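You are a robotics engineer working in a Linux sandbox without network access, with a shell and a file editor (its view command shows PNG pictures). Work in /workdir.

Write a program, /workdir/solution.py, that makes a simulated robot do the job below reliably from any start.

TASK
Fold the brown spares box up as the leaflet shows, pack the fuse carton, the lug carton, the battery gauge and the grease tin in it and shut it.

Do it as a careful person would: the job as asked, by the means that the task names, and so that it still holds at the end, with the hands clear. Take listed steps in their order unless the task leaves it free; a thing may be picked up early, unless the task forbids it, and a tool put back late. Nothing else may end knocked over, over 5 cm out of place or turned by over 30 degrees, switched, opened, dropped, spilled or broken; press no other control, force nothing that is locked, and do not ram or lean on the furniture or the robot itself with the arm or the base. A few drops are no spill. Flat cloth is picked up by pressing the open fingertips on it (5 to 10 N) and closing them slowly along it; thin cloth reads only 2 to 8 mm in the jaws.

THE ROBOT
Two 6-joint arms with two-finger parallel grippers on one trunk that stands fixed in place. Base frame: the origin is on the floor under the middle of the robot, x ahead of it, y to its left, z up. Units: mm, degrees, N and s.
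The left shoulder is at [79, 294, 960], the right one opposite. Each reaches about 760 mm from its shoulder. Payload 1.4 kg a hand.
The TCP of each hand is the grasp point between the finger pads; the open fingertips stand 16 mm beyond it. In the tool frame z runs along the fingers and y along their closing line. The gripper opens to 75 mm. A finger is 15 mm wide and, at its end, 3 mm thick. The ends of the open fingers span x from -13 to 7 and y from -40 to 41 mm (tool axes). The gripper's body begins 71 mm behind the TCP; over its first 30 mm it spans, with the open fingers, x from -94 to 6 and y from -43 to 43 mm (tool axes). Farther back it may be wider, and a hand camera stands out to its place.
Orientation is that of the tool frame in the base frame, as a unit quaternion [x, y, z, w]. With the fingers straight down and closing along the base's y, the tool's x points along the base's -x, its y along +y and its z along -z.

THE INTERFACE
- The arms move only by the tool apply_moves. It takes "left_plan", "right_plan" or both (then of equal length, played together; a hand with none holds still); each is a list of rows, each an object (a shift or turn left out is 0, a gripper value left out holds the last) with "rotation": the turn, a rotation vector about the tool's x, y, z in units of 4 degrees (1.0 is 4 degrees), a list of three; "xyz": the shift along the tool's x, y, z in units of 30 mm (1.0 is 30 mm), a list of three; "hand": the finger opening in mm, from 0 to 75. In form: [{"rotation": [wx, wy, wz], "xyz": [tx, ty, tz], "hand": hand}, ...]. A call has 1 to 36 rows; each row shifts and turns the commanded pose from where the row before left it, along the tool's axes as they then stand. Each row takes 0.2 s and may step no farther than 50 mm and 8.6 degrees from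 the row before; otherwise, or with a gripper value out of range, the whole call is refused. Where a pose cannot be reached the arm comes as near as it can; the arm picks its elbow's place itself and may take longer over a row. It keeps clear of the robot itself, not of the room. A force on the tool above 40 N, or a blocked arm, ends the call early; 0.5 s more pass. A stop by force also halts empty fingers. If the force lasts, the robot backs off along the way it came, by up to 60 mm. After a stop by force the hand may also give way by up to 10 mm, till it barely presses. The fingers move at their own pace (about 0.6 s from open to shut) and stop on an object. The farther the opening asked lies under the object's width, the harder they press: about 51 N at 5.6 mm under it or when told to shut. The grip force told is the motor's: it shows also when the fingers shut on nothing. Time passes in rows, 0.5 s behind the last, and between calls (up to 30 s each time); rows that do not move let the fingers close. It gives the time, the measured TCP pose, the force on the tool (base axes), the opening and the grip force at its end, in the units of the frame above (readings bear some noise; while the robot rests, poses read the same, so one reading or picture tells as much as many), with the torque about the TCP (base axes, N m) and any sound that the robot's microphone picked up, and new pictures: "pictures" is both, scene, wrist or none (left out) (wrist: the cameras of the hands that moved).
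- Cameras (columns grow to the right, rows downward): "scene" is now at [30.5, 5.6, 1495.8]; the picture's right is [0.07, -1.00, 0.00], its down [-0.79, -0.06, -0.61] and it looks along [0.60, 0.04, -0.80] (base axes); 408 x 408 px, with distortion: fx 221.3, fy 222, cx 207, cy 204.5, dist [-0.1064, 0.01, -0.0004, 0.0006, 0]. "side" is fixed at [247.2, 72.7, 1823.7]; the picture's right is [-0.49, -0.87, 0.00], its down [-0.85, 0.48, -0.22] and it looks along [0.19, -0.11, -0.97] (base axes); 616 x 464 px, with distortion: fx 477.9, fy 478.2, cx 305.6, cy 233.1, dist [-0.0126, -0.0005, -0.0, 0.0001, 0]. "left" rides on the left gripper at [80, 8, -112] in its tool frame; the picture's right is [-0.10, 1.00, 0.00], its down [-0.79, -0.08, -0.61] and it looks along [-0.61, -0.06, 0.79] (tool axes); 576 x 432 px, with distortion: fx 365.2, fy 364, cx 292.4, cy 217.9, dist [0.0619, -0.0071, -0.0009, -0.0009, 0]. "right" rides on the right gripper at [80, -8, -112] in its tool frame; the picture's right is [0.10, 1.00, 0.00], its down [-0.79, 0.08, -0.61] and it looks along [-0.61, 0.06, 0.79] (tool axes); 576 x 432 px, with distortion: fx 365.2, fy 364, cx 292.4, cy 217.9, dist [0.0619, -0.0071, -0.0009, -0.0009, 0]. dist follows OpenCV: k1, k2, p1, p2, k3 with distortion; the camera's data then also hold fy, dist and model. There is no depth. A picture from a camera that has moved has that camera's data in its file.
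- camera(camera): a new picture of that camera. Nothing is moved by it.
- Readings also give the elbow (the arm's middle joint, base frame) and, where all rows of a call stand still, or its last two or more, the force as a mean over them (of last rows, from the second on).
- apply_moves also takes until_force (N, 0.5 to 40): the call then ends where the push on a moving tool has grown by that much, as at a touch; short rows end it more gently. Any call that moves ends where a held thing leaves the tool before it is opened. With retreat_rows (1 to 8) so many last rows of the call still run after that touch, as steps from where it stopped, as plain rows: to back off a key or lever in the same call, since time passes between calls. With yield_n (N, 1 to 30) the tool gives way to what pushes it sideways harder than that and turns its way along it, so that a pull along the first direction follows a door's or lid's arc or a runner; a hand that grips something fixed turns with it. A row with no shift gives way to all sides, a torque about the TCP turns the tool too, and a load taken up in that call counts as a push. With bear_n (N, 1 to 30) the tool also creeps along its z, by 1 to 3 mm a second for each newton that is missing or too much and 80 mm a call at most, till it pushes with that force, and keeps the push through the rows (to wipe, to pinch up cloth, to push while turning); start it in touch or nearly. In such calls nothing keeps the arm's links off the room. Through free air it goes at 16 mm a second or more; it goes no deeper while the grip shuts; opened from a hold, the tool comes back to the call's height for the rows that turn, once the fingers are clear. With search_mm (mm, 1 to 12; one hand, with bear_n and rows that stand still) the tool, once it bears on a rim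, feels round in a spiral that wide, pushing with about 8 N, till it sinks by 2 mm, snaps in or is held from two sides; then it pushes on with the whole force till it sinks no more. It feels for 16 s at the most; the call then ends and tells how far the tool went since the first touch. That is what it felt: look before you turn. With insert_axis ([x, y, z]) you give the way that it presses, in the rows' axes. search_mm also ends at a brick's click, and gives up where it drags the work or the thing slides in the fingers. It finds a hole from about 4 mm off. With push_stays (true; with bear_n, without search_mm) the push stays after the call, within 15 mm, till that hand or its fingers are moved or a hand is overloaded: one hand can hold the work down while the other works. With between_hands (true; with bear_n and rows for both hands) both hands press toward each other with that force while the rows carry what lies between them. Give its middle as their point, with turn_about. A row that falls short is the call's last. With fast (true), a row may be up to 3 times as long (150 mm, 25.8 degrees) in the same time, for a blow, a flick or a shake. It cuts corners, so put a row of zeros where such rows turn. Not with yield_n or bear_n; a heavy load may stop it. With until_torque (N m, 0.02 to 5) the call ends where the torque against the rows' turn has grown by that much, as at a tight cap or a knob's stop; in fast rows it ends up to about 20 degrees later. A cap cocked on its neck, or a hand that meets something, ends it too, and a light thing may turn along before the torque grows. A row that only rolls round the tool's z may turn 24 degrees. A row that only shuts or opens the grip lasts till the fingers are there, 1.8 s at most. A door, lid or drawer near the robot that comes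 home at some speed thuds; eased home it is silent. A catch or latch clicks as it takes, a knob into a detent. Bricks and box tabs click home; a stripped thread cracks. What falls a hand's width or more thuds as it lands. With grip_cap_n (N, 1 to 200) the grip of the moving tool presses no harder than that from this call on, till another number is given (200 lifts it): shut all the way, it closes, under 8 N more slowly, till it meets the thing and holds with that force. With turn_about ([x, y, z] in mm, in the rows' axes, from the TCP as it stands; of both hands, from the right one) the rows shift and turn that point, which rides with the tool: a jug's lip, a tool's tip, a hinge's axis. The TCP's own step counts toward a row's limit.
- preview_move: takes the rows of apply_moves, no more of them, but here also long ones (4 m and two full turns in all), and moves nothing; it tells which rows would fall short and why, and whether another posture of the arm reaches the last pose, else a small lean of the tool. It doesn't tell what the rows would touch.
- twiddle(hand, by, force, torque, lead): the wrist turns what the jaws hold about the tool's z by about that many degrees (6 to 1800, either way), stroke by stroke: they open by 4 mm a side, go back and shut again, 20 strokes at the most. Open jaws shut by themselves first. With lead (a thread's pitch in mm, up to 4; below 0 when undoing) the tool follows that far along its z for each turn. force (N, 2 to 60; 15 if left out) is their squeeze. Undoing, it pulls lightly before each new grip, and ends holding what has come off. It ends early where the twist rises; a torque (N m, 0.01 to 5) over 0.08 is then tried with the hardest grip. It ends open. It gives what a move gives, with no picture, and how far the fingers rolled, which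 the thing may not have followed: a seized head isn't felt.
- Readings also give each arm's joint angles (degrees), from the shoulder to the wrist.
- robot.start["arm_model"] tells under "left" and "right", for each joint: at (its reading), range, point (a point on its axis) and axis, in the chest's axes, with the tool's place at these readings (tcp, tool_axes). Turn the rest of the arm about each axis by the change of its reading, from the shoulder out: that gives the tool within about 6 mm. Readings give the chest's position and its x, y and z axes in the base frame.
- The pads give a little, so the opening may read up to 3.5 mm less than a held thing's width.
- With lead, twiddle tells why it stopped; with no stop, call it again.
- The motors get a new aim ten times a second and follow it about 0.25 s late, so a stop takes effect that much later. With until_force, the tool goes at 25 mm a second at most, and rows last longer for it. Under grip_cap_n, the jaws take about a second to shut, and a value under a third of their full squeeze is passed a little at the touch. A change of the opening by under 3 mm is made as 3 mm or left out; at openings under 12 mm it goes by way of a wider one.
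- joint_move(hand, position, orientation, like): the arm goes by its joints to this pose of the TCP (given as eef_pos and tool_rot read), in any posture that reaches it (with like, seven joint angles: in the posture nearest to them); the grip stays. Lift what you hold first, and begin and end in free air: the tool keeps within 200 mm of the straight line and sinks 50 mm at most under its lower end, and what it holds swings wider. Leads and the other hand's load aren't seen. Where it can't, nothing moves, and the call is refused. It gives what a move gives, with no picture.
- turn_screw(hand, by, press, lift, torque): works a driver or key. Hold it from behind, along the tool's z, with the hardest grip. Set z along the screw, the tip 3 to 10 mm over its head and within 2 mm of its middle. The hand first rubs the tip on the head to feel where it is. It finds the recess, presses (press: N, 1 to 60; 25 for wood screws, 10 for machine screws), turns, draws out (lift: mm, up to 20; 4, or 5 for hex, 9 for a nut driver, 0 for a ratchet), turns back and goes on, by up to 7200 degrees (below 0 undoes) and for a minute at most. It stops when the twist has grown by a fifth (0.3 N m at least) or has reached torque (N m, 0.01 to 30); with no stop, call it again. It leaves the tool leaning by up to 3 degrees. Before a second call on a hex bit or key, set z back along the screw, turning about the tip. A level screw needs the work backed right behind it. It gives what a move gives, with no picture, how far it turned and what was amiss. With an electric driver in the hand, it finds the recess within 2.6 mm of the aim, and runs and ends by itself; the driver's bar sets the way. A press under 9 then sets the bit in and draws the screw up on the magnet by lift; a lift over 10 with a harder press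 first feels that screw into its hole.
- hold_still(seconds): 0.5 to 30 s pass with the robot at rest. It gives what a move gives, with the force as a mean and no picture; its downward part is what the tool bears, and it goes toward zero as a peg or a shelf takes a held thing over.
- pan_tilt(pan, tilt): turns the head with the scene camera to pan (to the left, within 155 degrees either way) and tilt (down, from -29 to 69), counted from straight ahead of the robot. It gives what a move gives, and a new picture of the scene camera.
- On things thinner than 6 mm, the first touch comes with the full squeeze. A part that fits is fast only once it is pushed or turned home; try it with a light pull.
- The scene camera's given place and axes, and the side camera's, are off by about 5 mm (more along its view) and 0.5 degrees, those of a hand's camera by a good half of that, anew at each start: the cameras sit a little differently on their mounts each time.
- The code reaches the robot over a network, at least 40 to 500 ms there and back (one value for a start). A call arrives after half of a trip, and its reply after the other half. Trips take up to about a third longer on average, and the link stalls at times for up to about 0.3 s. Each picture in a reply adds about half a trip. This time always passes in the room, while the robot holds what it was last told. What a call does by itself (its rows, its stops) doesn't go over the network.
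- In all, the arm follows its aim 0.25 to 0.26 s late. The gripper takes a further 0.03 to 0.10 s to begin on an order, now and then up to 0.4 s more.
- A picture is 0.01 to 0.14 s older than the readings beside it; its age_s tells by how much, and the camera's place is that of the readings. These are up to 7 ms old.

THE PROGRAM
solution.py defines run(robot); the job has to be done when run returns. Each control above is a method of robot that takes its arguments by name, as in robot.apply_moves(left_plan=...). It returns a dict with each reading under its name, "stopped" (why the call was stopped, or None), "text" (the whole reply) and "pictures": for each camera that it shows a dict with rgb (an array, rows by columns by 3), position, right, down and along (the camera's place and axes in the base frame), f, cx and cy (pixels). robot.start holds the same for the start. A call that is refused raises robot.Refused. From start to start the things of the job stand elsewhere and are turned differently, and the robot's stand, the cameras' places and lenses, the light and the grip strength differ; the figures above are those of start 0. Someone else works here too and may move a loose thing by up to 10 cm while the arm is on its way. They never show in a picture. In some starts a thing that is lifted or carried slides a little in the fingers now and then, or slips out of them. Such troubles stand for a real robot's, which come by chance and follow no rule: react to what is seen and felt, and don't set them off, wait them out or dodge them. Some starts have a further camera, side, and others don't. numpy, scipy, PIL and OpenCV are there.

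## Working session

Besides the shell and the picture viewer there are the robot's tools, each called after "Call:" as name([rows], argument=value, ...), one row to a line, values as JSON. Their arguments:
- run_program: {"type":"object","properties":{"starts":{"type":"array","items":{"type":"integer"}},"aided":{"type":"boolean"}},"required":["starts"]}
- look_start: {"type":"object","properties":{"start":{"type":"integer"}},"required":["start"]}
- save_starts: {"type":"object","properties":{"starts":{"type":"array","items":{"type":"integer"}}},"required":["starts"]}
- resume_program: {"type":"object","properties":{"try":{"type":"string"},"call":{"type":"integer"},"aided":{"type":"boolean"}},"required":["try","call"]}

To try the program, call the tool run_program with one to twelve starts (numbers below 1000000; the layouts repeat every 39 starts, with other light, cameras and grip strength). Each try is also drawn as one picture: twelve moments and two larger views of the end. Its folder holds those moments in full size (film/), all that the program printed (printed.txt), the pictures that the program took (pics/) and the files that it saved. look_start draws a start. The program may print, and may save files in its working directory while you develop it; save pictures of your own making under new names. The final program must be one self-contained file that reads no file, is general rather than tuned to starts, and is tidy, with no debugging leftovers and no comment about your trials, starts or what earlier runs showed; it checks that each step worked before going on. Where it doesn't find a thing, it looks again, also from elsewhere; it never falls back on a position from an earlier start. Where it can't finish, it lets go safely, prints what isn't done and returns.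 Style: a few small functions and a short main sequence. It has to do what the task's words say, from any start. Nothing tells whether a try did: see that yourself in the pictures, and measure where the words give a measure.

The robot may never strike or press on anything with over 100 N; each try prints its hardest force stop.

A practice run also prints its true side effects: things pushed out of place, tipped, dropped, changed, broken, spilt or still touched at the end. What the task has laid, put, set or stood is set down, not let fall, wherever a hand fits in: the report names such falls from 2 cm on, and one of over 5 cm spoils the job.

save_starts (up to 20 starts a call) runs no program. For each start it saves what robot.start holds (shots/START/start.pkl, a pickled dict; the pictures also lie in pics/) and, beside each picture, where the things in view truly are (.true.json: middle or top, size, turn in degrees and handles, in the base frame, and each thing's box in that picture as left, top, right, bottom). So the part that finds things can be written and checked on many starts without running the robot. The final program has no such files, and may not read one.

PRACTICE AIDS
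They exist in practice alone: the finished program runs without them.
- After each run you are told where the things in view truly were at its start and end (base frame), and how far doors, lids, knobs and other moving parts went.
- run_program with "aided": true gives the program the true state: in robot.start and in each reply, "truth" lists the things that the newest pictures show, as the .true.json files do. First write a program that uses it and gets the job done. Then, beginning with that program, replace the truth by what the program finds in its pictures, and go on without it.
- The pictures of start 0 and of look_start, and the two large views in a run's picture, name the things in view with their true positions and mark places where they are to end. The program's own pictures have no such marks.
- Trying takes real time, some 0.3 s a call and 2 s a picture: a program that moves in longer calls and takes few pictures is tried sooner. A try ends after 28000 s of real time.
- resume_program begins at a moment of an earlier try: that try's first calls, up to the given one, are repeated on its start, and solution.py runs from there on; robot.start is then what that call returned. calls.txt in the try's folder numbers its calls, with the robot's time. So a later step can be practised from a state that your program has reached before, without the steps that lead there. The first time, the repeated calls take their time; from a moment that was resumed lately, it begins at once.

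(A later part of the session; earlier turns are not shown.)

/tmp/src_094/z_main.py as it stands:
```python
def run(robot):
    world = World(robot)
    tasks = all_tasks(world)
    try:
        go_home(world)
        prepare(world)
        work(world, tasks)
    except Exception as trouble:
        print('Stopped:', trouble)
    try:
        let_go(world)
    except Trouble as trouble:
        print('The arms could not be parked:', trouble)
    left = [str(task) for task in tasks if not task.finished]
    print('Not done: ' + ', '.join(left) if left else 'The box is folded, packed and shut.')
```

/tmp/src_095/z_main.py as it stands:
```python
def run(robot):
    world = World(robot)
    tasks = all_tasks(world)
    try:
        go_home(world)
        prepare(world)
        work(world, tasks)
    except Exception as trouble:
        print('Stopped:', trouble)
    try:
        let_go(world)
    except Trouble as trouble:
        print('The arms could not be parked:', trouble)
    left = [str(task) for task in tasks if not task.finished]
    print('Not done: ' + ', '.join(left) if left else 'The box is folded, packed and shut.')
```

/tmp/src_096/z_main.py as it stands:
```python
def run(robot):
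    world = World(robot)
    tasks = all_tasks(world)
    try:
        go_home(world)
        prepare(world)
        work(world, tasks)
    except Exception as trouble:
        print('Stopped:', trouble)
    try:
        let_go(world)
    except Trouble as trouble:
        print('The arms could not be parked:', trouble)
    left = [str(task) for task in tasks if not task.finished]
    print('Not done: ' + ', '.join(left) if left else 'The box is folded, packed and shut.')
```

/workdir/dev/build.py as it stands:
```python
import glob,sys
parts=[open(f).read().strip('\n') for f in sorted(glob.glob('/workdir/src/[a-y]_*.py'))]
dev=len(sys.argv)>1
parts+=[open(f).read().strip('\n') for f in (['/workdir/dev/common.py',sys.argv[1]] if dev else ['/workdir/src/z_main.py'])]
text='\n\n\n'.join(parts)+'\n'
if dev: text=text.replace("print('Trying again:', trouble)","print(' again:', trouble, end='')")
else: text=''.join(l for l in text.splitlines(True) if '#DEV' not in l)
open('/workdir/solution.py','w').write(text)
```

```bash
cd /workdir; dev/q 097 79 220 | grep -v '^  ' | head -20
```

```text
 [318,120,-165 iw=99 wt=80 fw=90 rfe=90 lfe=90 rbe=90 lbe=90 rs=90 ls=90 bw=39 lid=7 flap=44 rw=90 lw=89] {bw=44 lid=-0 fus off 36}
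700 t1614 packing the fuse carton l [ 0 -15] look_at [-36 -15 6.] 740.0 0.71 0 2 1 look_at [ 1 -0 -0.] 740.0 0.99 ~ again: the fuse carton is not in the fingers [] {bw=44 lid=-0}
719 t1657 packing the fuse carton l [ 0 -15] look_at [-5 2 0.] 740.0 0.99 L-2,-1 v-3 v-3 v-0 packed [-1 2 -1.] 0.82 [] {bw=44 lid=-0}
742 t1702 packing the lug carton l [ 0 -15] look_at [-3 3 1.] 740.0 0.99 L-2,0 v-3 v-1 v5 packed [-0 -3 -0.] 0.83 [] {bw=44 lid=-0}
764 t1744 packing the battery gauge r [270 -30] look_at [-1 1 -1.] 740.0 0.64 L-2,-1? v-1 v-1 v5 packed [-1 -2 -0.] 0.63 [] {bw=44 lid=-0}
788 t1800 packing the grease tin r [180 -15] look_at [4 0 0.] 732.0 0.93 L-2,0 v0 v-0 v-1 packed [1 5 0.] 0.54 [] {bw=44 lid=-0}
812 t1857 shutting the lid r [ 0 -1 0] [-46 -24 22.] L0,0 L0,3 L0,0
 826 bw90 lid32 flap43 box [ 0 -0.] -1 A [ 43 104.] B [-114 127.] edge [-39 180.] [122 64.] L0,0
 829 bw90 lid46 flap43 box [0 0.] -1 A [33 91.] B [-114 127.] edge [-67 149.] [136 60.] L0,0
 832 bw90 lid61 flap43 box [-0 0.] -1 A [24 78.] B [-114 127.] edge [-88 108.] [151 60.]
 835 bw90 lid62 flap62 box [-0 0.] -1 A [24 79.] B [-89 75.] edge [-82 97.] [-2 6 2 0 0 3.]
 837 bw90 lid62 flap80 box [-0 0.] -1 A [24 79.] B [-79 69.] edge [-73 88.] [-0 1 0 -0 0 4.]
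 839 bw90 lid62 flap96 box [-0 0.] -1 A [24 78.] B [-69 62.] edge [-64 82.] [-0 -2 1 -0 -0 5.]
 841 bw89 lid64 flap96 box [-1 2.] -1 A [23 77.] B [-68 60.] edge [-64 79.] [ 1 2 -1 0 -1 5.]
 843 bw88 lid64 flap99 box [-1 2.] -2 A [24 77.] B [-66 59.] edge [-62 77.] [ 2 0 1 1 -1 5.]
 845 bw90 lid92 flap88 box [-1 3.] -2 A [19 49.] B [-46 69.] edge [-67 4.] [ -1 -20 -10 4 -9 5.]
 849 bw88 lid95 flap85 box [-1 3.] -2 A [20 49.] B [-118 128.] edge [-67 3.] [181 54.] [320,118,-167 bw=88 lid=95 flap=84] {lid=89 flap=61}
 end[320,118,-167 iw=99 wt=81 fw=90 rfe=90 lfe=90 rbe=90 lbe=90 rs=90 ls=90 bw=88 lid=95 flap=84 rw=90 lw=89]
```

View /workdir/runs/097_start79/film.png

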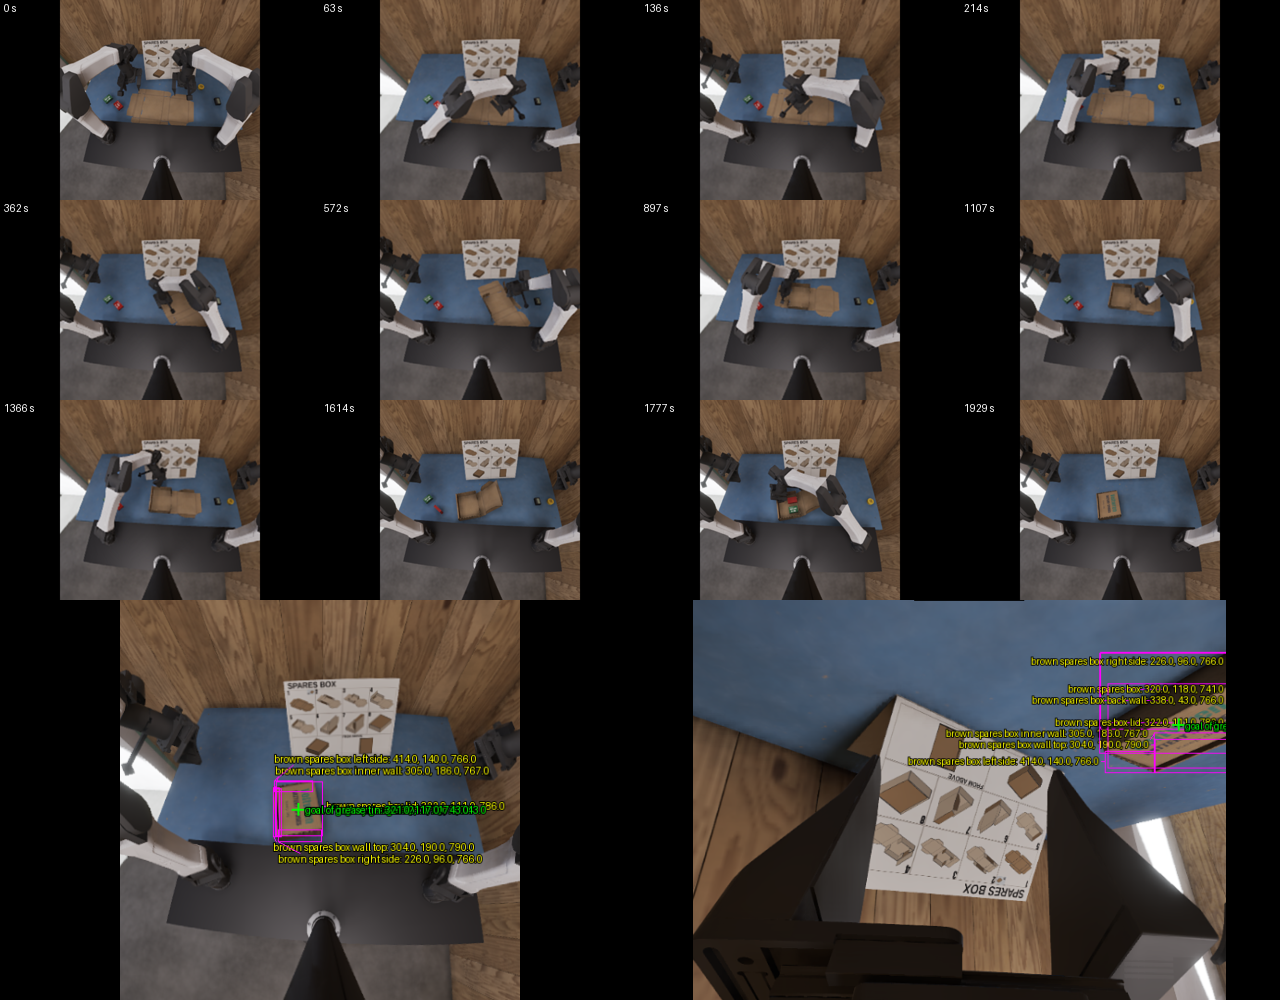

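```bash
cd /workdir; python3 dev/build.py; python3 dev/lint.py; wc -l solution.py; cp solution.py /tmp/sol_098.py; rm -rf /tmp/src_098; cp -r src /tmp/src_098; grep -n "open(\|pickle\|DEV\|truth" solution.py
```

```text
undefined []
unused ['run']
attrs set()
long []
2341 solution.py
```

Call:
run_program(starts=[98,99,100,101,102,103,104,105,106,107,108,109])

```text
start 98: the program ran to its end; ended at 2574 s after 1051 calls; force stops 0; side effects: none; picture: runs/098_start98/film.png
truly, at the start (base frame, mm): brown spares box middle [528.0, 100.0, 741.0], turned 157.0 degrees; fuse carton middle [377.0, 299.0, 749.0], turned -170.0 degrees; brown spares box inside top [527.0, 99.0, 743.0], turned 157.0 degrees; lug carton middle [718.0, 323.0, 750.0], turned 84.0 degrees; battery gauge middle [680.0, -226.0, 750.0], turned 56.0 degrees; grease tin middle [560.0, -322.0, 749.0], turned 140.0 degrees; brown spares box right lid wing middle [349.0, -41.0, 741.0], turned to 0.0 degrees (shut 90.0, open 0.0); brown spares box lid flap middle [417.0, -165.0, 741.0], turned to 0.0 degrees (shut 90.0, open 0.0); brown spares box lid middle [452.0, -81.0, 741.0], turned to 0.0 degrees (shut 90.0, open 0.0); brown spares box right back ear middle [378.0, 54.0, 741.0], turned to 0.0 degrees (shut 90.0, open 0.0); brown spares box back wall middle [489.0, 8.0, 741.0], turned to -0.0 degrees (shut 90.0, open 0.0); brown spares box left lid wing middle [553.0, -126.0, 741.0], turned to 0.0 degrees (shut 90.0, open 0.0); brown spares box right front ear middle [456.0, 241.0, 741.0], turned to -0.0 degrees (shut 90.0, open 0.0); brown spares box right side middle [416.0, 147.0, 741.0], turned to 0.0 degrees (shut 90.0, open 0.0); brown spares box left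 back ear middle [600.0, -38.0, 741.0], turned to 0.0 degrees (shut 90.0, open 0.0)
truly, at the end (base frame, mm): brown spares box middle [440.0, -45.0, 741.0], turned 168.0 degrees; fuse carton middle [472.0, -83.0, 752.0], turned 78.0 degrees; brown spares box inside top [439.0, -46.0, 743.0], turned 168.0 degrees; lug carton middle [395.0, -75.0, 753.0], turned 78.0 degrees; battery gauge middle [486.0, -22.0, 753.0], turned 168.0 degrees; grease tin middle [410.0, -20.0, 752.0], turned -141.0 degrees; brown spares box back wall middle [424.0, -121.0, 766.0], turned to 87.7 degrees (shut 90.0, open 0.0); brown spares box right back ear middle [357.0, -102.0, 765.0], turned to 90.1 degrees (shut 90.0, open 0.0); brown spares box left back ear middle [493.0, -130.0, 766.0], turned to 91.3 degrees (shut 90.0, open 0.0); brown spares box lid middle [438.0, -51.0, 786.0], turned to 94.9 degrees (shut 90.0, open 0.0); brown spares box right front ear middle [389.0, 41.0, 765.0], turned to 89.6 degrees (shut 90.0, open 0.0); brown spares box right lid wing middle [349.0, -31.0, 768.0], turned to 91.3 degrees (shut 90.0, open 0.0)
truly, parts that move: brown spares box right lid wing turns from 90 (shut) to 0 (open) degrees: 0 at the start, 0 to 156.3 on the way, 91.3 at the end; brown spares box lid flap turns from 90 (shut) to 0 (open) degrees: 0 at the start, 0 to 118 on the way, 84 at the end; brown spares box lid turns from 90 (shut) to 0 (open) degrees: 0 at the start, -0.6 to 94.9 on the way, 94.9 at the end; brown spares box right back ear turns from 90 (shut) to 0 (open) degrees: 0 at the start, -23.9 to 154 on the way, 90.1 at the end; brown spares box back wall turns from 90 (shut) to 0 (open) degrees: -0 at the start, -1.7 to 90.6 on the way, 87.7 at the end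; brown spares box left lid wing turns from 90 (shut) to 0 (open) degrees: 0 at the start, 0 to 156 on the way, 89.2 at the end; brown spares box right front ear turns from 90 (shut) to 0 (open) degrees: -0 at the start, -23.9 to 153.9 on the way, 89.6 at the end; brown spares box right side turns from 90 (shut) to 0 (open) degrees: 0 at the start, 0 to 144.8 on the way, 90.6 at the end
The box is folded, packed and shut.

start 99: the program ran to its end; ended at 2114 s after 848 calls; force stops 1, the hardest at 40 N; side effects: none; picture: runs/098_start99/film.png
truly, at the start (base frame, mm): brown spares box middle [438.0, 224.0, 741.0], turned 164.0 degrees; fuse carton middle [368.0, 482.0, 749.0], turned -144.0 degrees; brown spares box inside top [438.0, 222.0, 743.0], turned 164.0 degrees; lug carton middle [485.0, 449.0, 750.0], turned -74.0 degrees; battery gauge middle [356.0, -191.0, 750.0], turned 11.0 degrees; grease tin middle [273.0, -133.0, 749.0], turned 112.0 degrees; brown spares box right lid wing middle [277.0, 63.0, 741.0], turned to 0.0 degrees (shut 90.0, open 0.0); brown spares box lid flap middle [358.0, -52.0, 741.0], turned to 0.0 degrees (shut 90.0, open 0.0); brown spares box lid middle [384.0, 35.0, 741.0], turned to 0.0 degrees (shut 90.0, open 0.0); brown spares box right back ear middle [295.0, 161.0, 741.0], turned to 0.0 degrees (shut 90.0, open 0.0); brown spares box back wall middle [410.0, 127.0, 741.0], turned to -0.0 degrees (shut 90.0, open 0.0); brown spares box left lid wing middle [489.0, 2.0, 741.0], turned to 0.0 degrees (shut 90.0, open 0.0); brown spares box right side middle [322.0, 257.0, 741.0], turned to 0.0 degrees (shut 90.0, open 0.0); brown spares box left back ear middle [526.0, 94.0, 741.0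], turned to 0.0 degrees (shut 90.0, open 0.0); brown spares box right front ear middle [351.0, 356.0, 741.0], turned to -0.0 degrees (shut 90.0, open 0.0); brown spares box left side middle [554.0, 190.0, 741.0], turned to 0.0 degrees (shut 90.0, open 0.0)
truly, at the end (base frame, mm): brown spares box middle [411.0, 10.0, 741.0], turned 15.0 degrees; fuse carton middle [368.0, 29.0, 752.0], turned 104.0 degrees; brown spares box inside top [411.0, 12.0, 743.0], turned 15.0 degrees; lug carton middle [440.0, 50.0, 753.0], turned -76.0 degrees; battery gauge middle [389.0, -27.0, 753.0], turned -166.0 degrees; grease tin middle [455.0, -6.0, 752.0], turned -52.0 degrees; brown spares box back wall middle [392.0, 85.0, 766.0], turned to 87.7 degrees (shut 90.0, open 0.0); brown spares box right back ear middle [460.0, 98.0, 765.0], turned to 90.1 degrees (shut 90.0, open 0.0); brown spares box left front ear middle [365.0, -78.0, 766.0], turned to 89.6 degrees (shut 90.0, open 0.0); brown spares box left back ear middle [326.0, 62.0, 766.0], turned to 91.3 degrees (shut 90.0, open 0.0); brown spares box wall top middle [430.0, -61.0, 790.0], turned to 81.1 degrees (shut 90.0, open 0.0); brown spares box front wall middle [431.0, -64.0, 766.0], turned to 89.5 degrees (shut 90.0, open 0.0); brown spares box inner wall middle [429.0, -57.0, 767.0], turned to 97.9 degrees (shut 90.0, open 0.0); brown spares box lid flap middle [428.0, -53.0, 763.0], turned to 84.9 degrees (shut 90.0, open 0.0); brown spares box lid middle [410.0, 17.0, 786.0], turned to 94.8 degrees (shut 90.0, open 0.0)
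truly, parts that move: brown spares box right lid wing turns from 90 (shut) to 0 (open) degrees: 0 at the start, 0 to 157 on the way, 92.1 at the end; brown spares box lid flap turns from 90 (shut) to 0 (open) degrees: 0 at the start, 0 to 103.3 on the way, 84.9 at the end; brown spares box lid turns from 90 (shut) to 0 (open) degrees: 0 at the start, -0.3 to 94.8 on the way, 94.8 at the end; brown spares box right back ear turns from 90 (shut) to 0 (open) degrees: 0 at the start, -51.8 to 154.2 on the way, 90.1 at the end; brown spares box back wall turns from 90 (shut) to 0 (open) degrees: -0 at the start, -1.2 to 90.5 on the way, 87.7 at the end; brown spares box left lid wing turns from 90 (shut) to 0 (open) degrees: 0 at the start, 0 to 157.2 on the way, 89.9 at the end; brown spares box right side turns from 90 (shut) to 0 (open) degrees: 0 at the start, 0 to 154.4 on the way, 90.1 at the end; brown spares box left back ear turns from 90 (shut) to 0 (open) degrees: 0 at the start, -48.5 to 154.3 on the way, 91.3 at the end
Trying again: a move was cut short: stopped in row 8 (left hand): the force on the tool passed its limit at 40 N (the readings are from after the stop); the commanded pose is now the measured one
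The box is folded, packed and shut.

start 100: the program ran to its end; ended at 2365 s after 824 calls; force stops 0; side effects: none; picture: runs/098_start100/film.png
truly, at the start (base frame, mm): brown spares box middle [494.0, 141.0, 741.0], turned -180.0 degrees; fuse carton middle [321.0, 367.0, 749.0], turned -89.0 degrees; brown spares box inside top [494.0, 140.0, 743.0], turned -180.0 degrees; lug carton middle [345.0, 619.0, 750.0], turned 70.0 degrees; battery gauge middle [325.0, -111.0, 750.0], turned 32.0 degrees; grease tin middle [508.0, -265.0, 749.0], turned 54.0 degrees; brown spares box right front ear middle [373.0, 243.0, 741.0], turned to -0.0 degrees (shut 90.0, open 0.0); brown spares box right lid wing middle [385.0, -59.0, 741.0], turned to 0.0 degrees (shut 90.0, open 0.0); brown spares box right back ear middle [374.0, 40.0, 741.0], turned to 0.0 degrees (shut 90.0, open 0.0); brown spares box right side middle [373.0, 140.0, 741.0], turned to 0.0 degrees (shut 90.0, open 0.0); brown spares box inner wall middle [493.0, 296.0, 741.0], turned to 0.0 degrees (shut 90.0, open 0.0); brown spares box wall top middle [493.0, 269.0, 741.0], turned to -0.0 degrees (shut 90.0, open 0.0); brown spares box front wall middle [493.0, 242.0, 741.0], turned to -0.0 degrees (shut 90.0, open 0.0); brown spares box lid middle [496.0, -55.0, 741.0], turned to 0.0 degrees (shut 90.0, open 0.0); brown spares box back wall middle [495.0, 41.0, 741.0], turned to -0.0 degrees (shut 90.0, open 0.0); brown spares box lid flap middle [496.0, -146.0, 741.0], turned to 0.0 degrees (shut 90.0, open 0.0)
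truly, at the end (base frame, mm): brown spares box middle [419.0, -24.0, 741.0], turned 172.0 degrees; fuse carton middle [451.0, -60.0, 752.0], turned -97.0 degrees; brown spares box inside top [418.0, -25.0, 743.0], turned 172.0 degrees; lug carton middle [376.0, -54.0, 753.0], turned -97.0 degrees; grease tin middle [382.0, 4.0, 752.0], turned 135.0 degrees; brown spares box back wall middle [408.0, -101.0, 766.0], turned to 87.7 degrees (shut 90.0, open 0.0); brown spares box right back ear middle [340.0, -86.0, 766.0], turned to 90.7 degrees (shut 90.0, open 0.0); brown spares box left back ear middle [478.0, -106.0, 765.0], turned to 90.1 degrees (shut 90.0, open 0.0); brown spares box right front ear middle [362.0, 58.0, 766.0], turned to 89.6 degrees (shut 90.0, open 0.0); brown spares box wall top middle [429.0, 49.0, 790.0], turned to 79.5 degrees (shut 90.0, open 0.0); brown spares box front wall middle [429.0, 52.0, 766.0], turned to 89.5 degrees (shut 90.0, open 0.0); brown spares box lid middle [418.0, -31.0, 786.0], turned to 94.9 degrees (shut 90.0, open 0.0); brown spares box inner wall middle [428.0, 46.0, 767.0], turned to 99.9 degrees (shut 90.0, open 0.0)
truly, parts that move: brown spares box right front ear turns from 90 (shut) to 0 (open) degrees: -0 at the start, -49.7 to 153.7 on the way, 89.6 at the end; brown spares box right lid wing turns from 90 (shut) to 0 (open) degrees: 0 at the start, 0 to 155.9 on the way, 89.2 at the end; brown spares box right back ear turns from 90 (shut) to 0 (open) degrees: 0 at the start, -50.1 to 154.6 on the way, 90.7 at the end; brown spares box right side turns from 90 (shut) to 0 (open) degrees: 0 at the start, 0 to 153.9 on the way, 89.5 at the end; brown spares box inner wall turns from 90 (shut) to 0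 (open) degrees: 0 at the start, -0.8 to 119.6 on the way, 99.9 at the end; brown spares box wall top turns from 90 (shut) to 0 (open) degrees: -0 at the start, -0 to 98.2 on the way, 79.5 at the end; brown spares box front wall turns from 90 (shut) to 0 (open) degrees: -0 at the start, -0.3 to 90.6 on the way, 89.5 at the end; brown spares box lid turns from 90 (shut) to 0 (open) degrees: 0 at the start, -0.2 to 94.9 on the way, 94.9 at the end
Trying again: the grease tin is not in the fingers
The box is folded, packed and shut.

start 101: the program ran to its end; ended at 2665 s after 902 calls; force stops 0; side effects: none; picture: runs/098_start101/film.png
truly, at the start (base frame, mm): brown spares box middle [345.0, 222.0, 741.0], turned 149.0 degrees; fuse carton middle [254.0, 491.0, 749.0], turned 162.0 degrees; brown spares box inside top [344.0, 220.0, 743.0], turned 149.0 degrees; lug carton middle [397.0, 516.0, 750.0], turned 98.0 degrees; battery gauge middle [486.0, -303.0, 750.0], turned 90.0 degrees; grease tin middle [571.0, -219.0, 749.0], turned 50.0 degrees; brown spares box right side middle [241.0, 284.0, 741.0], turned to 0.0 degrees (shut 90.0, open 0.0); brown spares box right front ear middle [294.0, 372.0, 741.0], turned to -0.0 degrees (shut 90.0, open 0.0); brown spares box front wall middle [397.0, 308.0, 741.0], turned to -0.0 degrees (shut 90.0, open 0.0); brown spares box right back ear middle [190.0, 198.0, 741.0], turned to 0.0 degrees (shut 90.0, open 0.0); brown spares box wall top middle [411.0, 332.0, 741.0], turned to -0.0 degrees (shut 90.0, open 0.0); brown spares box back wall middle [293.0, 135.0, 741.0], turned to -0.0 degrees (shut 90.0, open 0.0); brown spares box inner wall middle [425.0, 355.0, 741.0],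 turned to -0.0 degrees (shut 90.0, open 0.0); brown spares box left side middle [448.0, 159.0, 741.0], turned to 0.0 degrees (shut 90.0, open 0.0); brown spares box right lid wing middle [148.0, 108.0, 741.0], turned to 0.0 degrees (shut 90.0, open 0.0); brown spares box left front ear middle [501.0, 247.0, 741.0], turned to -0.0 degrees (shut 90.0, open 0.0)
truly, at the end (base frame, mm): brown spares box middle [336.0, 59.0, 741.0], turned 170.0 degrees; fuse carton middle [369.0, 27.0, 752.0], turned -100.0 degrees; brown spares box inside top [336.0, 57.0, 743.0], turned 170.0 degrees; battery gauge middle [376.0, 85.0, 753.0], turned 170.0 degrees; grease tin middle [300.0, 90.0, 752.0], turned 130.0 degrees; brown spares box wall top middle [349.0, 131.0, 790.0], turned to 80.4 degrees (shut 90.0, open 0.0); brown spares box right front ear middle [282.0, 143.0, 765.0], turned to 89.6 degrees (shut 90.0, open 0.0); brown spares box front wall middle [349.0, 134.0, 766.0], turned to 89.5 degrees (shut 90.0, open 0.0); brown spares box inner wall middle [348.0, 127.0, 767.0], turned to 98.6 degrees (shut 90.0, open 0.0); brown spares box lid flap middle [347.0, 123.0, 763.0], turned to 84.7 degrees (shut 90.0, open 0.0); brown spares box left front ear middle [415.0, 119.0, 766.0], turned to 89.6 degrees (shut 90.0, open 0.0); brown spares box lid middle [335.0, 52.0, 786.0], turned to 95.0 degrees (shut 90.0, open 0.0); brown spares box right side middle [241.0, 75.0, 766.0], turned to 90.5 degrees (shut 90.0, open 0.0); brown spares box right lid wing middle [244.0, 70.0, 768.0], turned to 89.8 degrees (shut 90.0, open 0.0)
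truly, parts that move: brown spares box right side turns from 90 (shut) to 0 (open) degrees: 0 at the start, 0 to 155.3 on the way, 90.5 at the end; brown spares box right front ear turns from 90 (shut) to 0 (open) degrees: -0 at the start, -54.8 to 154.7 on the way, 89.6 at the end; brown spares box front wall turns from 90 (shut) to 0 (open) degrees: -0 at the start, -1.1 to 90.6 on the way, 89.5 at the end; brown spares box right back ear turns from 90 (shut) to 0 (open) degrees: 0 at the start, -55.2 to 154 on the way, 89.5 at the end; brown spares box wall top turns from 90 (shut) to 0 (open) degrees: -0 at the start, -0 to 98.5 on the way, 80.4 at the end; brown spares box back wall turns from 90 (shut) to 0 (open) degrees: -0 at the start, -2.3 to 90.5 on the way, 87.5 at the end; brown spares box inner wall turns from 90 (shut) to 0 (open) degrees: -0 at the start, -1.1 to 119.5 on the way, 98.6 at the end; brown spares box left side turns from 90 (shut) to 0 (open) degrees: 0 at the start, 0 to 145.6 on the way, 90 at the end
Trying again: the fingers missed the right side
The box is folded, packed and shut.

start 102: the program ran to its end; ended at 1971 s after 812 calls; force stops 0; side effects: none; picture: runs/098_start102/film.png
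truly, at the start (base frame, mm): brown spares box middle [506.0, 231.0, 741.0], turned 175.0 degrees; fuse carton middle [415.0, 484.0, 749.0], turned 38.0 degrees; brown spares box inside top [506.0, 230.0, 743.0], turned 175.0 degrees; lug carton middle [534.0, 491.0, 750.0], turned -22.0 degrees; battery gauge middle [454.0, -149.0, 750.0], turned -156.0 degrees; grease tin middle [498.0, -251.0, 749.0], turned 164.0 degrees; brown spares box right front ear middle [395.0, 343.0, 741.0], turned to -0.0 degrees (shut 90.0, open 0.0); brown spares box right side middle [386.0, 241.0, 741.0], turned to 0.0 degrees (shut 90.0, open 0.0); brown spares box right lid wing middle [380.0, 42.0, 741.0], turned to 0.0 degrees (shut 90.0, open 0.0); brown spares box wall top middle [517.0, 359.0, 741.0], turned to -0.0 degrees (shut 90.0, open 0.0); brown spares box front wall middle [514.0, 332.0, 741.0], turned to -0.0 degrees (shut 90.0, open 0.0); brown spares box inner wall middle [519.0, 386.0, 741.0], turned to 0.0 degrees (shut 90.0, open 0.0); brown spares box right back ear middle [378.0, 141.0, 741.0], turned to 0.0 degrees (shut 90.0, open 0.0); brown spares box lid flap middle [483.0, -55.0, 741.0], turned to 0.0 degrees (shut 90.0, open 0.0); brown spares box lid middle [490.0, 36.0, 741.0], turned to 0.0 degrees (shut 90.0, open 0.0); brown spares box back wall middle [498.0, 131.0, 741.0], turned to -0.0 degrees (shut 90.0, open 0.0)
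truly, at the end (base frame, mm): brown spares box middle [392.0, 31.0, 741.0], turned -173.0 degrees; brown spares box inside top [393.0, 29.0, 743.0], turned -173.0 degrees; lug carton middle [353.0, -13.0, 753.0], turned -83.0 degrees; battery gauge middle [421.0, 67.0, 753.0], turned -174.0 degrees; grease tin middle [350.0, 48.0, 752.0], turned -99.0 degrees; brown spares box wall top middle [384.0, 104.0, 790.0], turned to 79.7 degrees (shut 90.0, open 0.0); brown spares box front wall middle [384.0, 107.0, 766.0], turned to 89.5 degrees (shut 90.0, open 0.0); brown spares box right front ear middle [317.0, 96.0, 766.0], turned to 89.6 degrees (shut 90.0, open 0.0); brown spares box inner wall middle [384.0, 100.0, 767.0], turned to 99.3 degrees (shut 90.0, open 0.0); brown spares box lid flap middle [385.0, 95.0, 763.0], turned to 84.7 degrees (shut 90.0, open 0.0); brown spares box left front ear middle [451.0, 111.0, 766.0], turned to 89.6 degrees (shut 90.0, open 0.0); brown spares box right back ear middle [332.0, -50.0, 765.0], turned to 89.4 degrees (shut 90.0, open 0.0); brown spares box lid middle [393.0, 24.0, 786.0], turned to 95.0 degrees (shut 90.0, open 0.0); brown spares box back wall middle [401.0, -46.0, 766.0], turned to 87.5 degrees (shut 90.0, open 0.0)
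truly, parts that move: brown spares box right front ear turns from 90 (shut) to 0 (open) degrees: -0 at the start, -43 to 155.4 on the way, 89.6 at the end; brown spares box right side turns from 90 (shut) to 0 (open) degrees: 0 at the start, 0 to 152.3 on the way, 89.9 at the end; brown spares box right lid wing turns from 90 (shut) to 0 (open) degrees: 0 at the start, 0 to 157.5 on the way, 92.7 at the end; brown spares box wall top turns from 90 (shut) to 0 (open) degrees: -0 at the start, -0 to 98.2 on the way, 79.7 at the end; brown spares box front wall turns from 90 (shut) to 0 (open) degrees: -0 at the start, -0.6 to 90.6 on the way, 89.5 at the end; brown spares box inner wall turns from 90 (shut) to 0 (open) degrees: 0 at the start, -0.8 to 119.1 on the way, 99.3 at the end; brown spares box right back ear turns from 90 (shut) to 0 (open) degrees: 0 at the start, -43.4 to 154.1 on the way, 89.4 at the end; brown spares box lid flap turns from 90 (shut) to 0 (open) degrees: 0 at the start, 0 to 104.4 on the way, 84.7 at the end
The box is folded, packed and shut.

start 103: the program ran to its end; ended at 3726 s after 1987 calls; force stops 0; side effects: none; picture: runs/098_start103/film.png
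truly, at the start (base frame, mm): brown spares box middle [554.0, 115.0, 741.0], turned 160.0 degrees; fuse carton middle [435.0, 382.0, 749.0], turned 105.0 degrees; brown spares box inside top [554.0, 114.0, 743.0], turned 160.0 degrees; lug carton middle [561.0, 446.0, 750.0], turned -48.0 degrees; battery gauge middle [424.0, -261.0, 750.0], turned 106.0 degrees; grease tin middle [545.0, -389.0, 749.0], turned 54.0 degrees; brown spares box right lid wing middle [382.0, -33.0, 741.0], turned to 0.0 degrees (shut 90.0, open 0.0); brown spares box lid flap middle [455.0, -154.0, 741.0], turned to 0.0 degrees (shut 90.0, open 0.0); brown spares box lid middle [486.0, -69.0, 741.0], turned to 0.0 degrees (shut 90.0, open 0.0); brown spares box right side middle [441.0, 157.0, 741.0], turned to 0.0 degrees (shut 90.0, open 0.0); brown spares box right back ear middle [407.0, 63.0, 741.0], turned to 0.0 degrees (shut 90.0, open 0.0); brown spares box right front ear middle [477.0, 253.0, 741.0], turned to -0.0 degrees (shut 90.0, open 0.0); brown spares box back wall middle [519.0, 21.0, 741.0], turned to -0.0 degrees (shut 90.0, open 0.0); brown spares box left lid wing middle [589.0, -110.0, 741.0], turned to 0.0 degrees (shut 90.0, open 0.0); brown spares box front wall middle [589.0, 210.0, 741.0], turned to -0.0 degrees (shut 90.0, open 0.0); brown spares box wall top middle [599.0, 235.0, 741.0], turned to -0.0 degrees (shut 90.0, open 0.0)
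truly, at the end (base frame, mm): brown spares box middle [434.0, -34.0, 742.0], turned 162.0 degrees; fuse carton middle [435.0, 382.0, 749.0], turned 105.0 degrees; brown spares box inside top [434.0, -36.0, 743.0], turned 162.0 degrees; lug carton middle [561.0, 446.0, 750.0], turned -48.0 degrees; battery gauge middle [457.0, -453.0, 750.0], turned 179.0 degrees; grease tin middle [578.0, -396.0, 749.0], turned -127.0 degrees; brown spares box lid flap middle [347.0, -308.0, 741.0], turned to 0.0 degrees (shut 90.0, open 0.0); brown spares box lid middle [374.0, -221.0, 741.0], turned to 0.0 degrees (shut 90.0, open 0.0); brown spares box left lid wing middle [478.0, -258.0, 742.0], turned to 0.1 degrees (shut 90.0, open 0.0); brown spares box right lid wing middle [268.0, -191.0, 742.0], turned to 0.0 degrees (shut 90.0, open 0.0); brown spares box back wall middle [403.0, -130.0, 741.0], turned to 0.0 degrees (shut 90.0, open 0.0); brown spares box right front ear middle [351.0, 100.0, 742.0], turned to -0.0 degrees (shut 90.0, open 0.0); brown spares box left back ear middle [518.0, -167.0, 742.0], turned to 0.2 degrees (shut 90.0, open 0.0); brown spares box inner wall middle [482.0, 113.0, 742.0], turned to 0.0 degrees (shut 90.0, open 0.0); brown spares box right back ear middle [289.0, -93.0, 742.0], turned to 0.2 degrees (shut 90.0, open 0.0); brown spares box wall top middle [473.0, 88.0, 742.0], turned to 0.0 degrees (shut 90.0, open 0.0)
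truly, parts that move: brown spares box right lid wing turns from 90 (shut) to 0 (open) degrees: 0 at the start, 0 to 0 on the way, 0 at the end; brown spares box lid flap turns from 90 (shut) to 0 (open) degrees: 0 at the start, 0 to 0 on the way, 0 at the end; brown spares box lid turns from 90 (shut) to 0 (open) degrees: 0 at the start, 0 to 0 on the way, 0 at the end; brown spares box right side turns from 90 (shut) to 0 (open) degrees: 0 at the start, 0 to 0.1 on the way, 0.1 at the end; brown spares box right back ear turns from 90 (shut) to 0 (open) degrees: 0 at the start, 0 to 0.2 on the way, 0.2 at the end; brown spares box right front ear turns from 90 (shut) to 0 (open) degrees: -0 at the start, -0 to -0 on the way, -0 at the end; brown spares box back wall turns from 90 (shut) to 0 (open) degrees: -0 at the start, -0 to -0 on the way, 0 at the end; brown spares box left lid wing turns from 90 (shut) to 0 (open) degrees: 0 at the start, 0 to 0.1 on the way, 0.1 at the end
Trying again: the battery gauge is not in the fingers
Trying again: the battery gauge is not in the fingers
Trying again: the battery gauge is not in the fingers
Trying again: the battery gauge is not in the fingers
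Trying again: the battery gauge is not in the fingers
Not done: lifting the right side, lifting the left side, folding the right side, folding the left side, folding the right front ear, folding the left front ear, folding the right back ear, folding the left back ear, lifting the top, rolling the front wall over, lifting the right wing, lifting the left wing, lifting the flap, folding the right wing, folding the left wing, raising the lid, raising the back wall, packing the fuse carton, packing the lug carton, packing the battery gauge, packing the grease tin, shutting the lid

start 104: the program ran to its end; ended at 2061 s after 792 calls; force stops 0; side effects: none; picture: runs/098_start104/film.png
truly, at the start (base frame, mm): brown spares box middle [510.0, 138.0, 741.0], turned 154.0 degrees; fuse carton middle [542.0, 558.0, 749.0], turned -5.0 degrees; brown spares box inside top [509.0, 137.0, 743.0], turned 154.0 degrees; lug carton middle [569.0, 439.0, 750.0], turned 2.0 degrees; battery gauge middle [660.0, -157.0, 750.0], turned -119.0 degrees; grease tin middle [577.0, -249.0, 749.0], turned -95.0 degrees; brown spares box right side middle [402.0, 192.0, 741.0], turned to 0.0 degrees (shut 90.0, open 0.0); brown spares box right back ear middle [358.0, 102.0, 741.0], turned to 0.0 degrees (shut 90.0, open 0.0); brown spares box right front ear middle [447.0, 283.0, 741.0], turned to -0.0 degrees (shut 90.0, open 0.0); brown spares box right lid wing middle [323.0, 8.0, 741.0], turned to 0.0 degrees (shut 90.0, open 0.0); brown spares box back wall middle [466.0, 48.0, 741.0], turned to -0.0 degrees (shut 90.0, open 0.0); brown spares box front wall middle [555.0, 229.0, 741.0], turned to -0.0 degrees (shut 90.0, open 0.0); brown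 spares box wall top middle [567.0, 253.0, 741.0], turned to -0.0 degrees (shut 90.0, open 0.0); brown spares box inner wall middle [579.0, 277.0, 741.0], turned to 0.0 degrees (shut 90.0, open 0.0); brown spares box lid middle [424.0, -38.0, 741.0], turned to 0.0 degrees (shut 90.0, open 0.0); brown spares box lid flap middle [383.0, -119.0, 741.0], turned to 0.0 degrees (shut 90.0, open 0.0)
truly, at the end (base frame, mm): brown spares box middle [432.0, -6.0, 741.0], turned 169.0 degrees; fuse carton middle [458.0, -47.0, 752.0], turned -100.0 degrees; brown spares box inside top [431.0, -7.0, 743.0], turned 169.0 degrees; lug carton middle [382.0, -36.0, 753.0], turned -101.0 degrees; battery gauge middle [470.0, 20.0, 753.0], turned -10.0 degrees; grease tin middle [397.0, 30.0, 752.0], turned 73.0 degrees; brown spares box back wall middle [417.0, -82.0, 766.0], turned to 87.6 degrees (shut 90.0, open 0.0); brown spares box right front ear middle [379.0, 79.0, 765.0], turned to 89.6 degrees (shut 90.0, open 0.0); brown spares box right back ear middle [350.0, -65.0, 765.0], turned to 90.0 degrees (shut 90.0, open 0.0); brown spares box left back ear middle [487.0, -90.0, 766.0], turned to 90.7 degrees (shut 90.0, open 0.0); brown spares box wall top middle [445.0, 67.0, 790.0], turned to 82.1 degrees (shut 90.0, open 0.0); brown spares box front wall middle [446.0, 70.0, 766.0], turned to 89.5 degrees (shut 90.0, open 0.0); brown spares box inner wall middle [444.0, 63.0, 767.0], turned to 97.0 degrees (shut 90.0, open 0.0); brown spares box lid flap middle [444.0, 58.0, 763.0], turned to 84.7 degrees (shut 90.0, open 0.0)
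truly, parts that move: brown spares box right side turns from 90 (shut) to 0 (open) degrees: 0 at the start, 0 to 154.1 on the way, 90.1 at the end; brown spares box right back ear turns from 90 (shut) to 0 (open) degrees: 0 at the start, -50.4 to 153.4 on the way, 90 at the end; brown spares box right front ear turns from 90 (shut) to 0 (open) degrees: -0 at the start, -50 to 153 on the way, 89.6 at the end; brown spares box right lid wing turns from 90 (shut) to 0 (open) degrees: 0 at the start, 0 to 157.8 on the way, 90 at the end; brown spares box back wall turns from 90 (shut) to 0 (open) degrees: -0 at the start, -1.4 to 90.5 on the way, 87.6 at the end; brown spares box front wall turns from 90 (shut) to 0 (open) degrees: -0 at the start, -0.3 to 90.6 on the way, 89.5 at the end; brown spares box wall top turns from 90 (shut) to 0 (open) degrees: -0 at the start, -0 to 98 on the way, 82.1 at the end; brown spares box inner wall turns from 90 (shut) to 0 (open) degrees: 0 at the start, -0.4 to 120 on the way, 97 at the end
Trying again: the grease tin is not in the fingers
The box is folded, packed and shut.

start 105: the program ran to its end; ended at 1929 s after 788 calls; force stops 0; side effects: none; picture: runs/098_start105/film.png
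truly, at the start (base frame, mm): brown spares box middle [505.0, 104.0, 741.0], turned -156.0 degrees; fuse carton middle [512.0, 329.0, 749.0], turned -168.0 degrees; brown spares box inside top [506.0, 102.0, 743.0], turned -156.0 degrees; lug carton middle [672.0, 309.0, 750.0], turned 66.0 degrees; battery gauge middle [400.0, -303.0, 750.0], turned -73.0 degrees; grease tin middle [517.0, -355.0, 749.0], turned 159.0 degrees; brown spares box right back ear middle [436.0, -37.0, 741.0], turned to 0.0 degrees (shut 90.0, open 0.0); brown spares box right lid wing middle [485.0, -123.0, 741.0], turned to 0.0 degrees (shut 90.0, open 0.0); brown spares box right side middle [395.0, 55.0, 741.0], turned to 0.0 degrees (shut 90.0, open 0.0); brown spares box right front ear middle [353.0, 148.0, 741.0], turned to -0.0 degrees (shut 90.0, open 0.0); brown spares box back wall middle [546.0, 12.0, 741.0], turned to -0.0 degrees (shut 90.0, open 0.0); brown spares box lid middle [585.0, -76.0, 741.0], turned to 0.0 degrees (shut 90.0, open 0.0); brown spares box lid flap middle [622.0, -159.0, 741.0], turned to 0.0 degrees (shut 90.0, open 0.0); brown spares box inner wall middle [442.0, 245.0, 741.0], turned to 0.0 degrees (shut 90.0, open 0.0); brown spares box front wall middle [464.0, 196.0, 741.0], turned to -0.0 degrees (shut 90.0, open 0.0); brown spares box wall top middle [453.0, 221.0, 741.0], turned to -0.0 degrees (shut 90.0, open 0.0)
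truly, at the end (base frame, mm): brown spares box middle [438.0, 42.0, 741.0], turned 5.0 degrees; fuse carton middle [397.0, 72.0, 752.0], turned 95.0 degrees; brown spares box inside top [438.0, 44.0, 743.0], turned 5.0 degrees; lug carton middle [472.0, 83.0, 753.0], turned -85.0 degrees; battery gauge middle [404.0, 16.0, 753.0], turned 5.0 degrees; grease tin middle [475.0, 20.0, 752.0], turned -107.0 degrees; brown spares box left back ear middle [363.0, 108.0, 766.0], turned to 90.7 degrees (shut 90.0, open 0.0); brown spares box back wall middle [431.0, 119.0, 766.0], turned to 87.6 degrees (shut 90.0, open 0.0); brown spares box right back ear middle [501.0, 121.0, 766.0], turned to 90.5 degrees (shut 90.0, open 0.0); brown spares box lid middle [438.0, 49.0, 786.0], turned to 95.0 degrees (shut 90.0, open 0.0); brown spares box left lid wing middle [347.0, 38.0, 768.0], turned to 91.7 degrees (shut 90.0, open 0.0); brown spares box left side middle [342.0, 33.0, 766.0], turned to 89.7 degrees (shut 90.0, open 0.0)
truly, parts that move: brown spares box right back ear turns from 90 (shut) to 0 (open) degrees: 0 at the start, -48.9 to 154.7 on the way, 90.5 at the end; brown spares box right lid wing turns from 90 (shut) to 0 (open) degrees: 0 at the start, 0 to 156.7 on the way, 91.5 at the end; brown spares box right side turns from 90 (shut) to 0 (open) degrees: 0 at the start, 0 to 153.8 on the way, 89.7 at the end; brown spares box right front ear turns from 90 (shut) to 0 (open) degrees: -0 at the start, -48.5 to 154.1 on the way, 89.6 at the end; brown spares box back wall turns from 90 (shut) to 0 (open) degrees: -0 at the start, -1.7 to 90.6 on the way, 87.6 at the end; brown spares box lid turns from 90 (shut) to 0 (open) degrees: 0 at the start, -0.6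 to 95 on the way, 95 at the end; brown spares box lid flap turns from 90 (shut) to 0 (open) degrees: 0 at the start, 0 to 102.2 on the way, 83.2 at the end; brown spares box inner wall turns from 90 (shut) to 0 (open) degrees: 0 at the start, -0.4 to 119.9 on the way, 96.2 at the end
The box is folded, packed and shut.

start 106: the program ran to its end; ended at 2018 s after 841 calls; force stops 0; side effects: none; picture: runs/098_start106/film.png
truly, at the start (base frame, mm): brown spares box middle [341.0, -16.0, 741.0], turned 166.0 degrees; fuse carton middle [239.0, 320.0, 749.0], turned -65.0 degrees; brown spares box inside top [341.0, -18.0, 743.0], turned 166.0 degrees; lug carton middle [510.0, 255.0, 750.0], turned 150.0 degrees; battery gauge middle [262.0, -405.0, 750.0], turned -130.0 degrees; grease tin middle [457.0, -391.0, 749.0], turned 173.0 degrees; brown spares box right front ear middle [250.0, 113.0, 741.0], turned to -0.0 degrees (shut 90.0, open 0.0); brown spares box back wall middle [316.0, -114.0, 741.0], turned to -0.0 degrees (shut 90.0, open 0.0); brown spares box right side middle [224.0, 14.0, 741.0], turned to 0.0 degrees (shut 90.0, open 0.0); brown spares box lid middle [293.0, -206.0, 741.0], turned to -0.0 degrees (shut 90.0, open 0.0); brown spares box front wall middle [366.0, 81.0, 741.0], turned to -0.0 degrees (shut 90.0, open 0.0); brown spares box wall top middle [373.0, 108.0, 741.0], turned to -0.0 degrees (shut 90.0, open 0.0); brown spares box inner wall middle [380.0, 134.0, 741.0], turned to -0.0 degrees (shut 90.0, open 0.0); brown spares box right lid wing middle [185.0, -182.0, 741.0], turned to 0.0 degrees (shut 90.0, open 0.0); brown spares box right back ear middle [200.0, -84.0, 741.0], turned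 to 0.0 degrees (shut 90.0, open 0.0); brown spares box left lid wing middle [399.0, -237.0, 741.0], turned to 0.0 degrees (shut 90.0, open 0.0)
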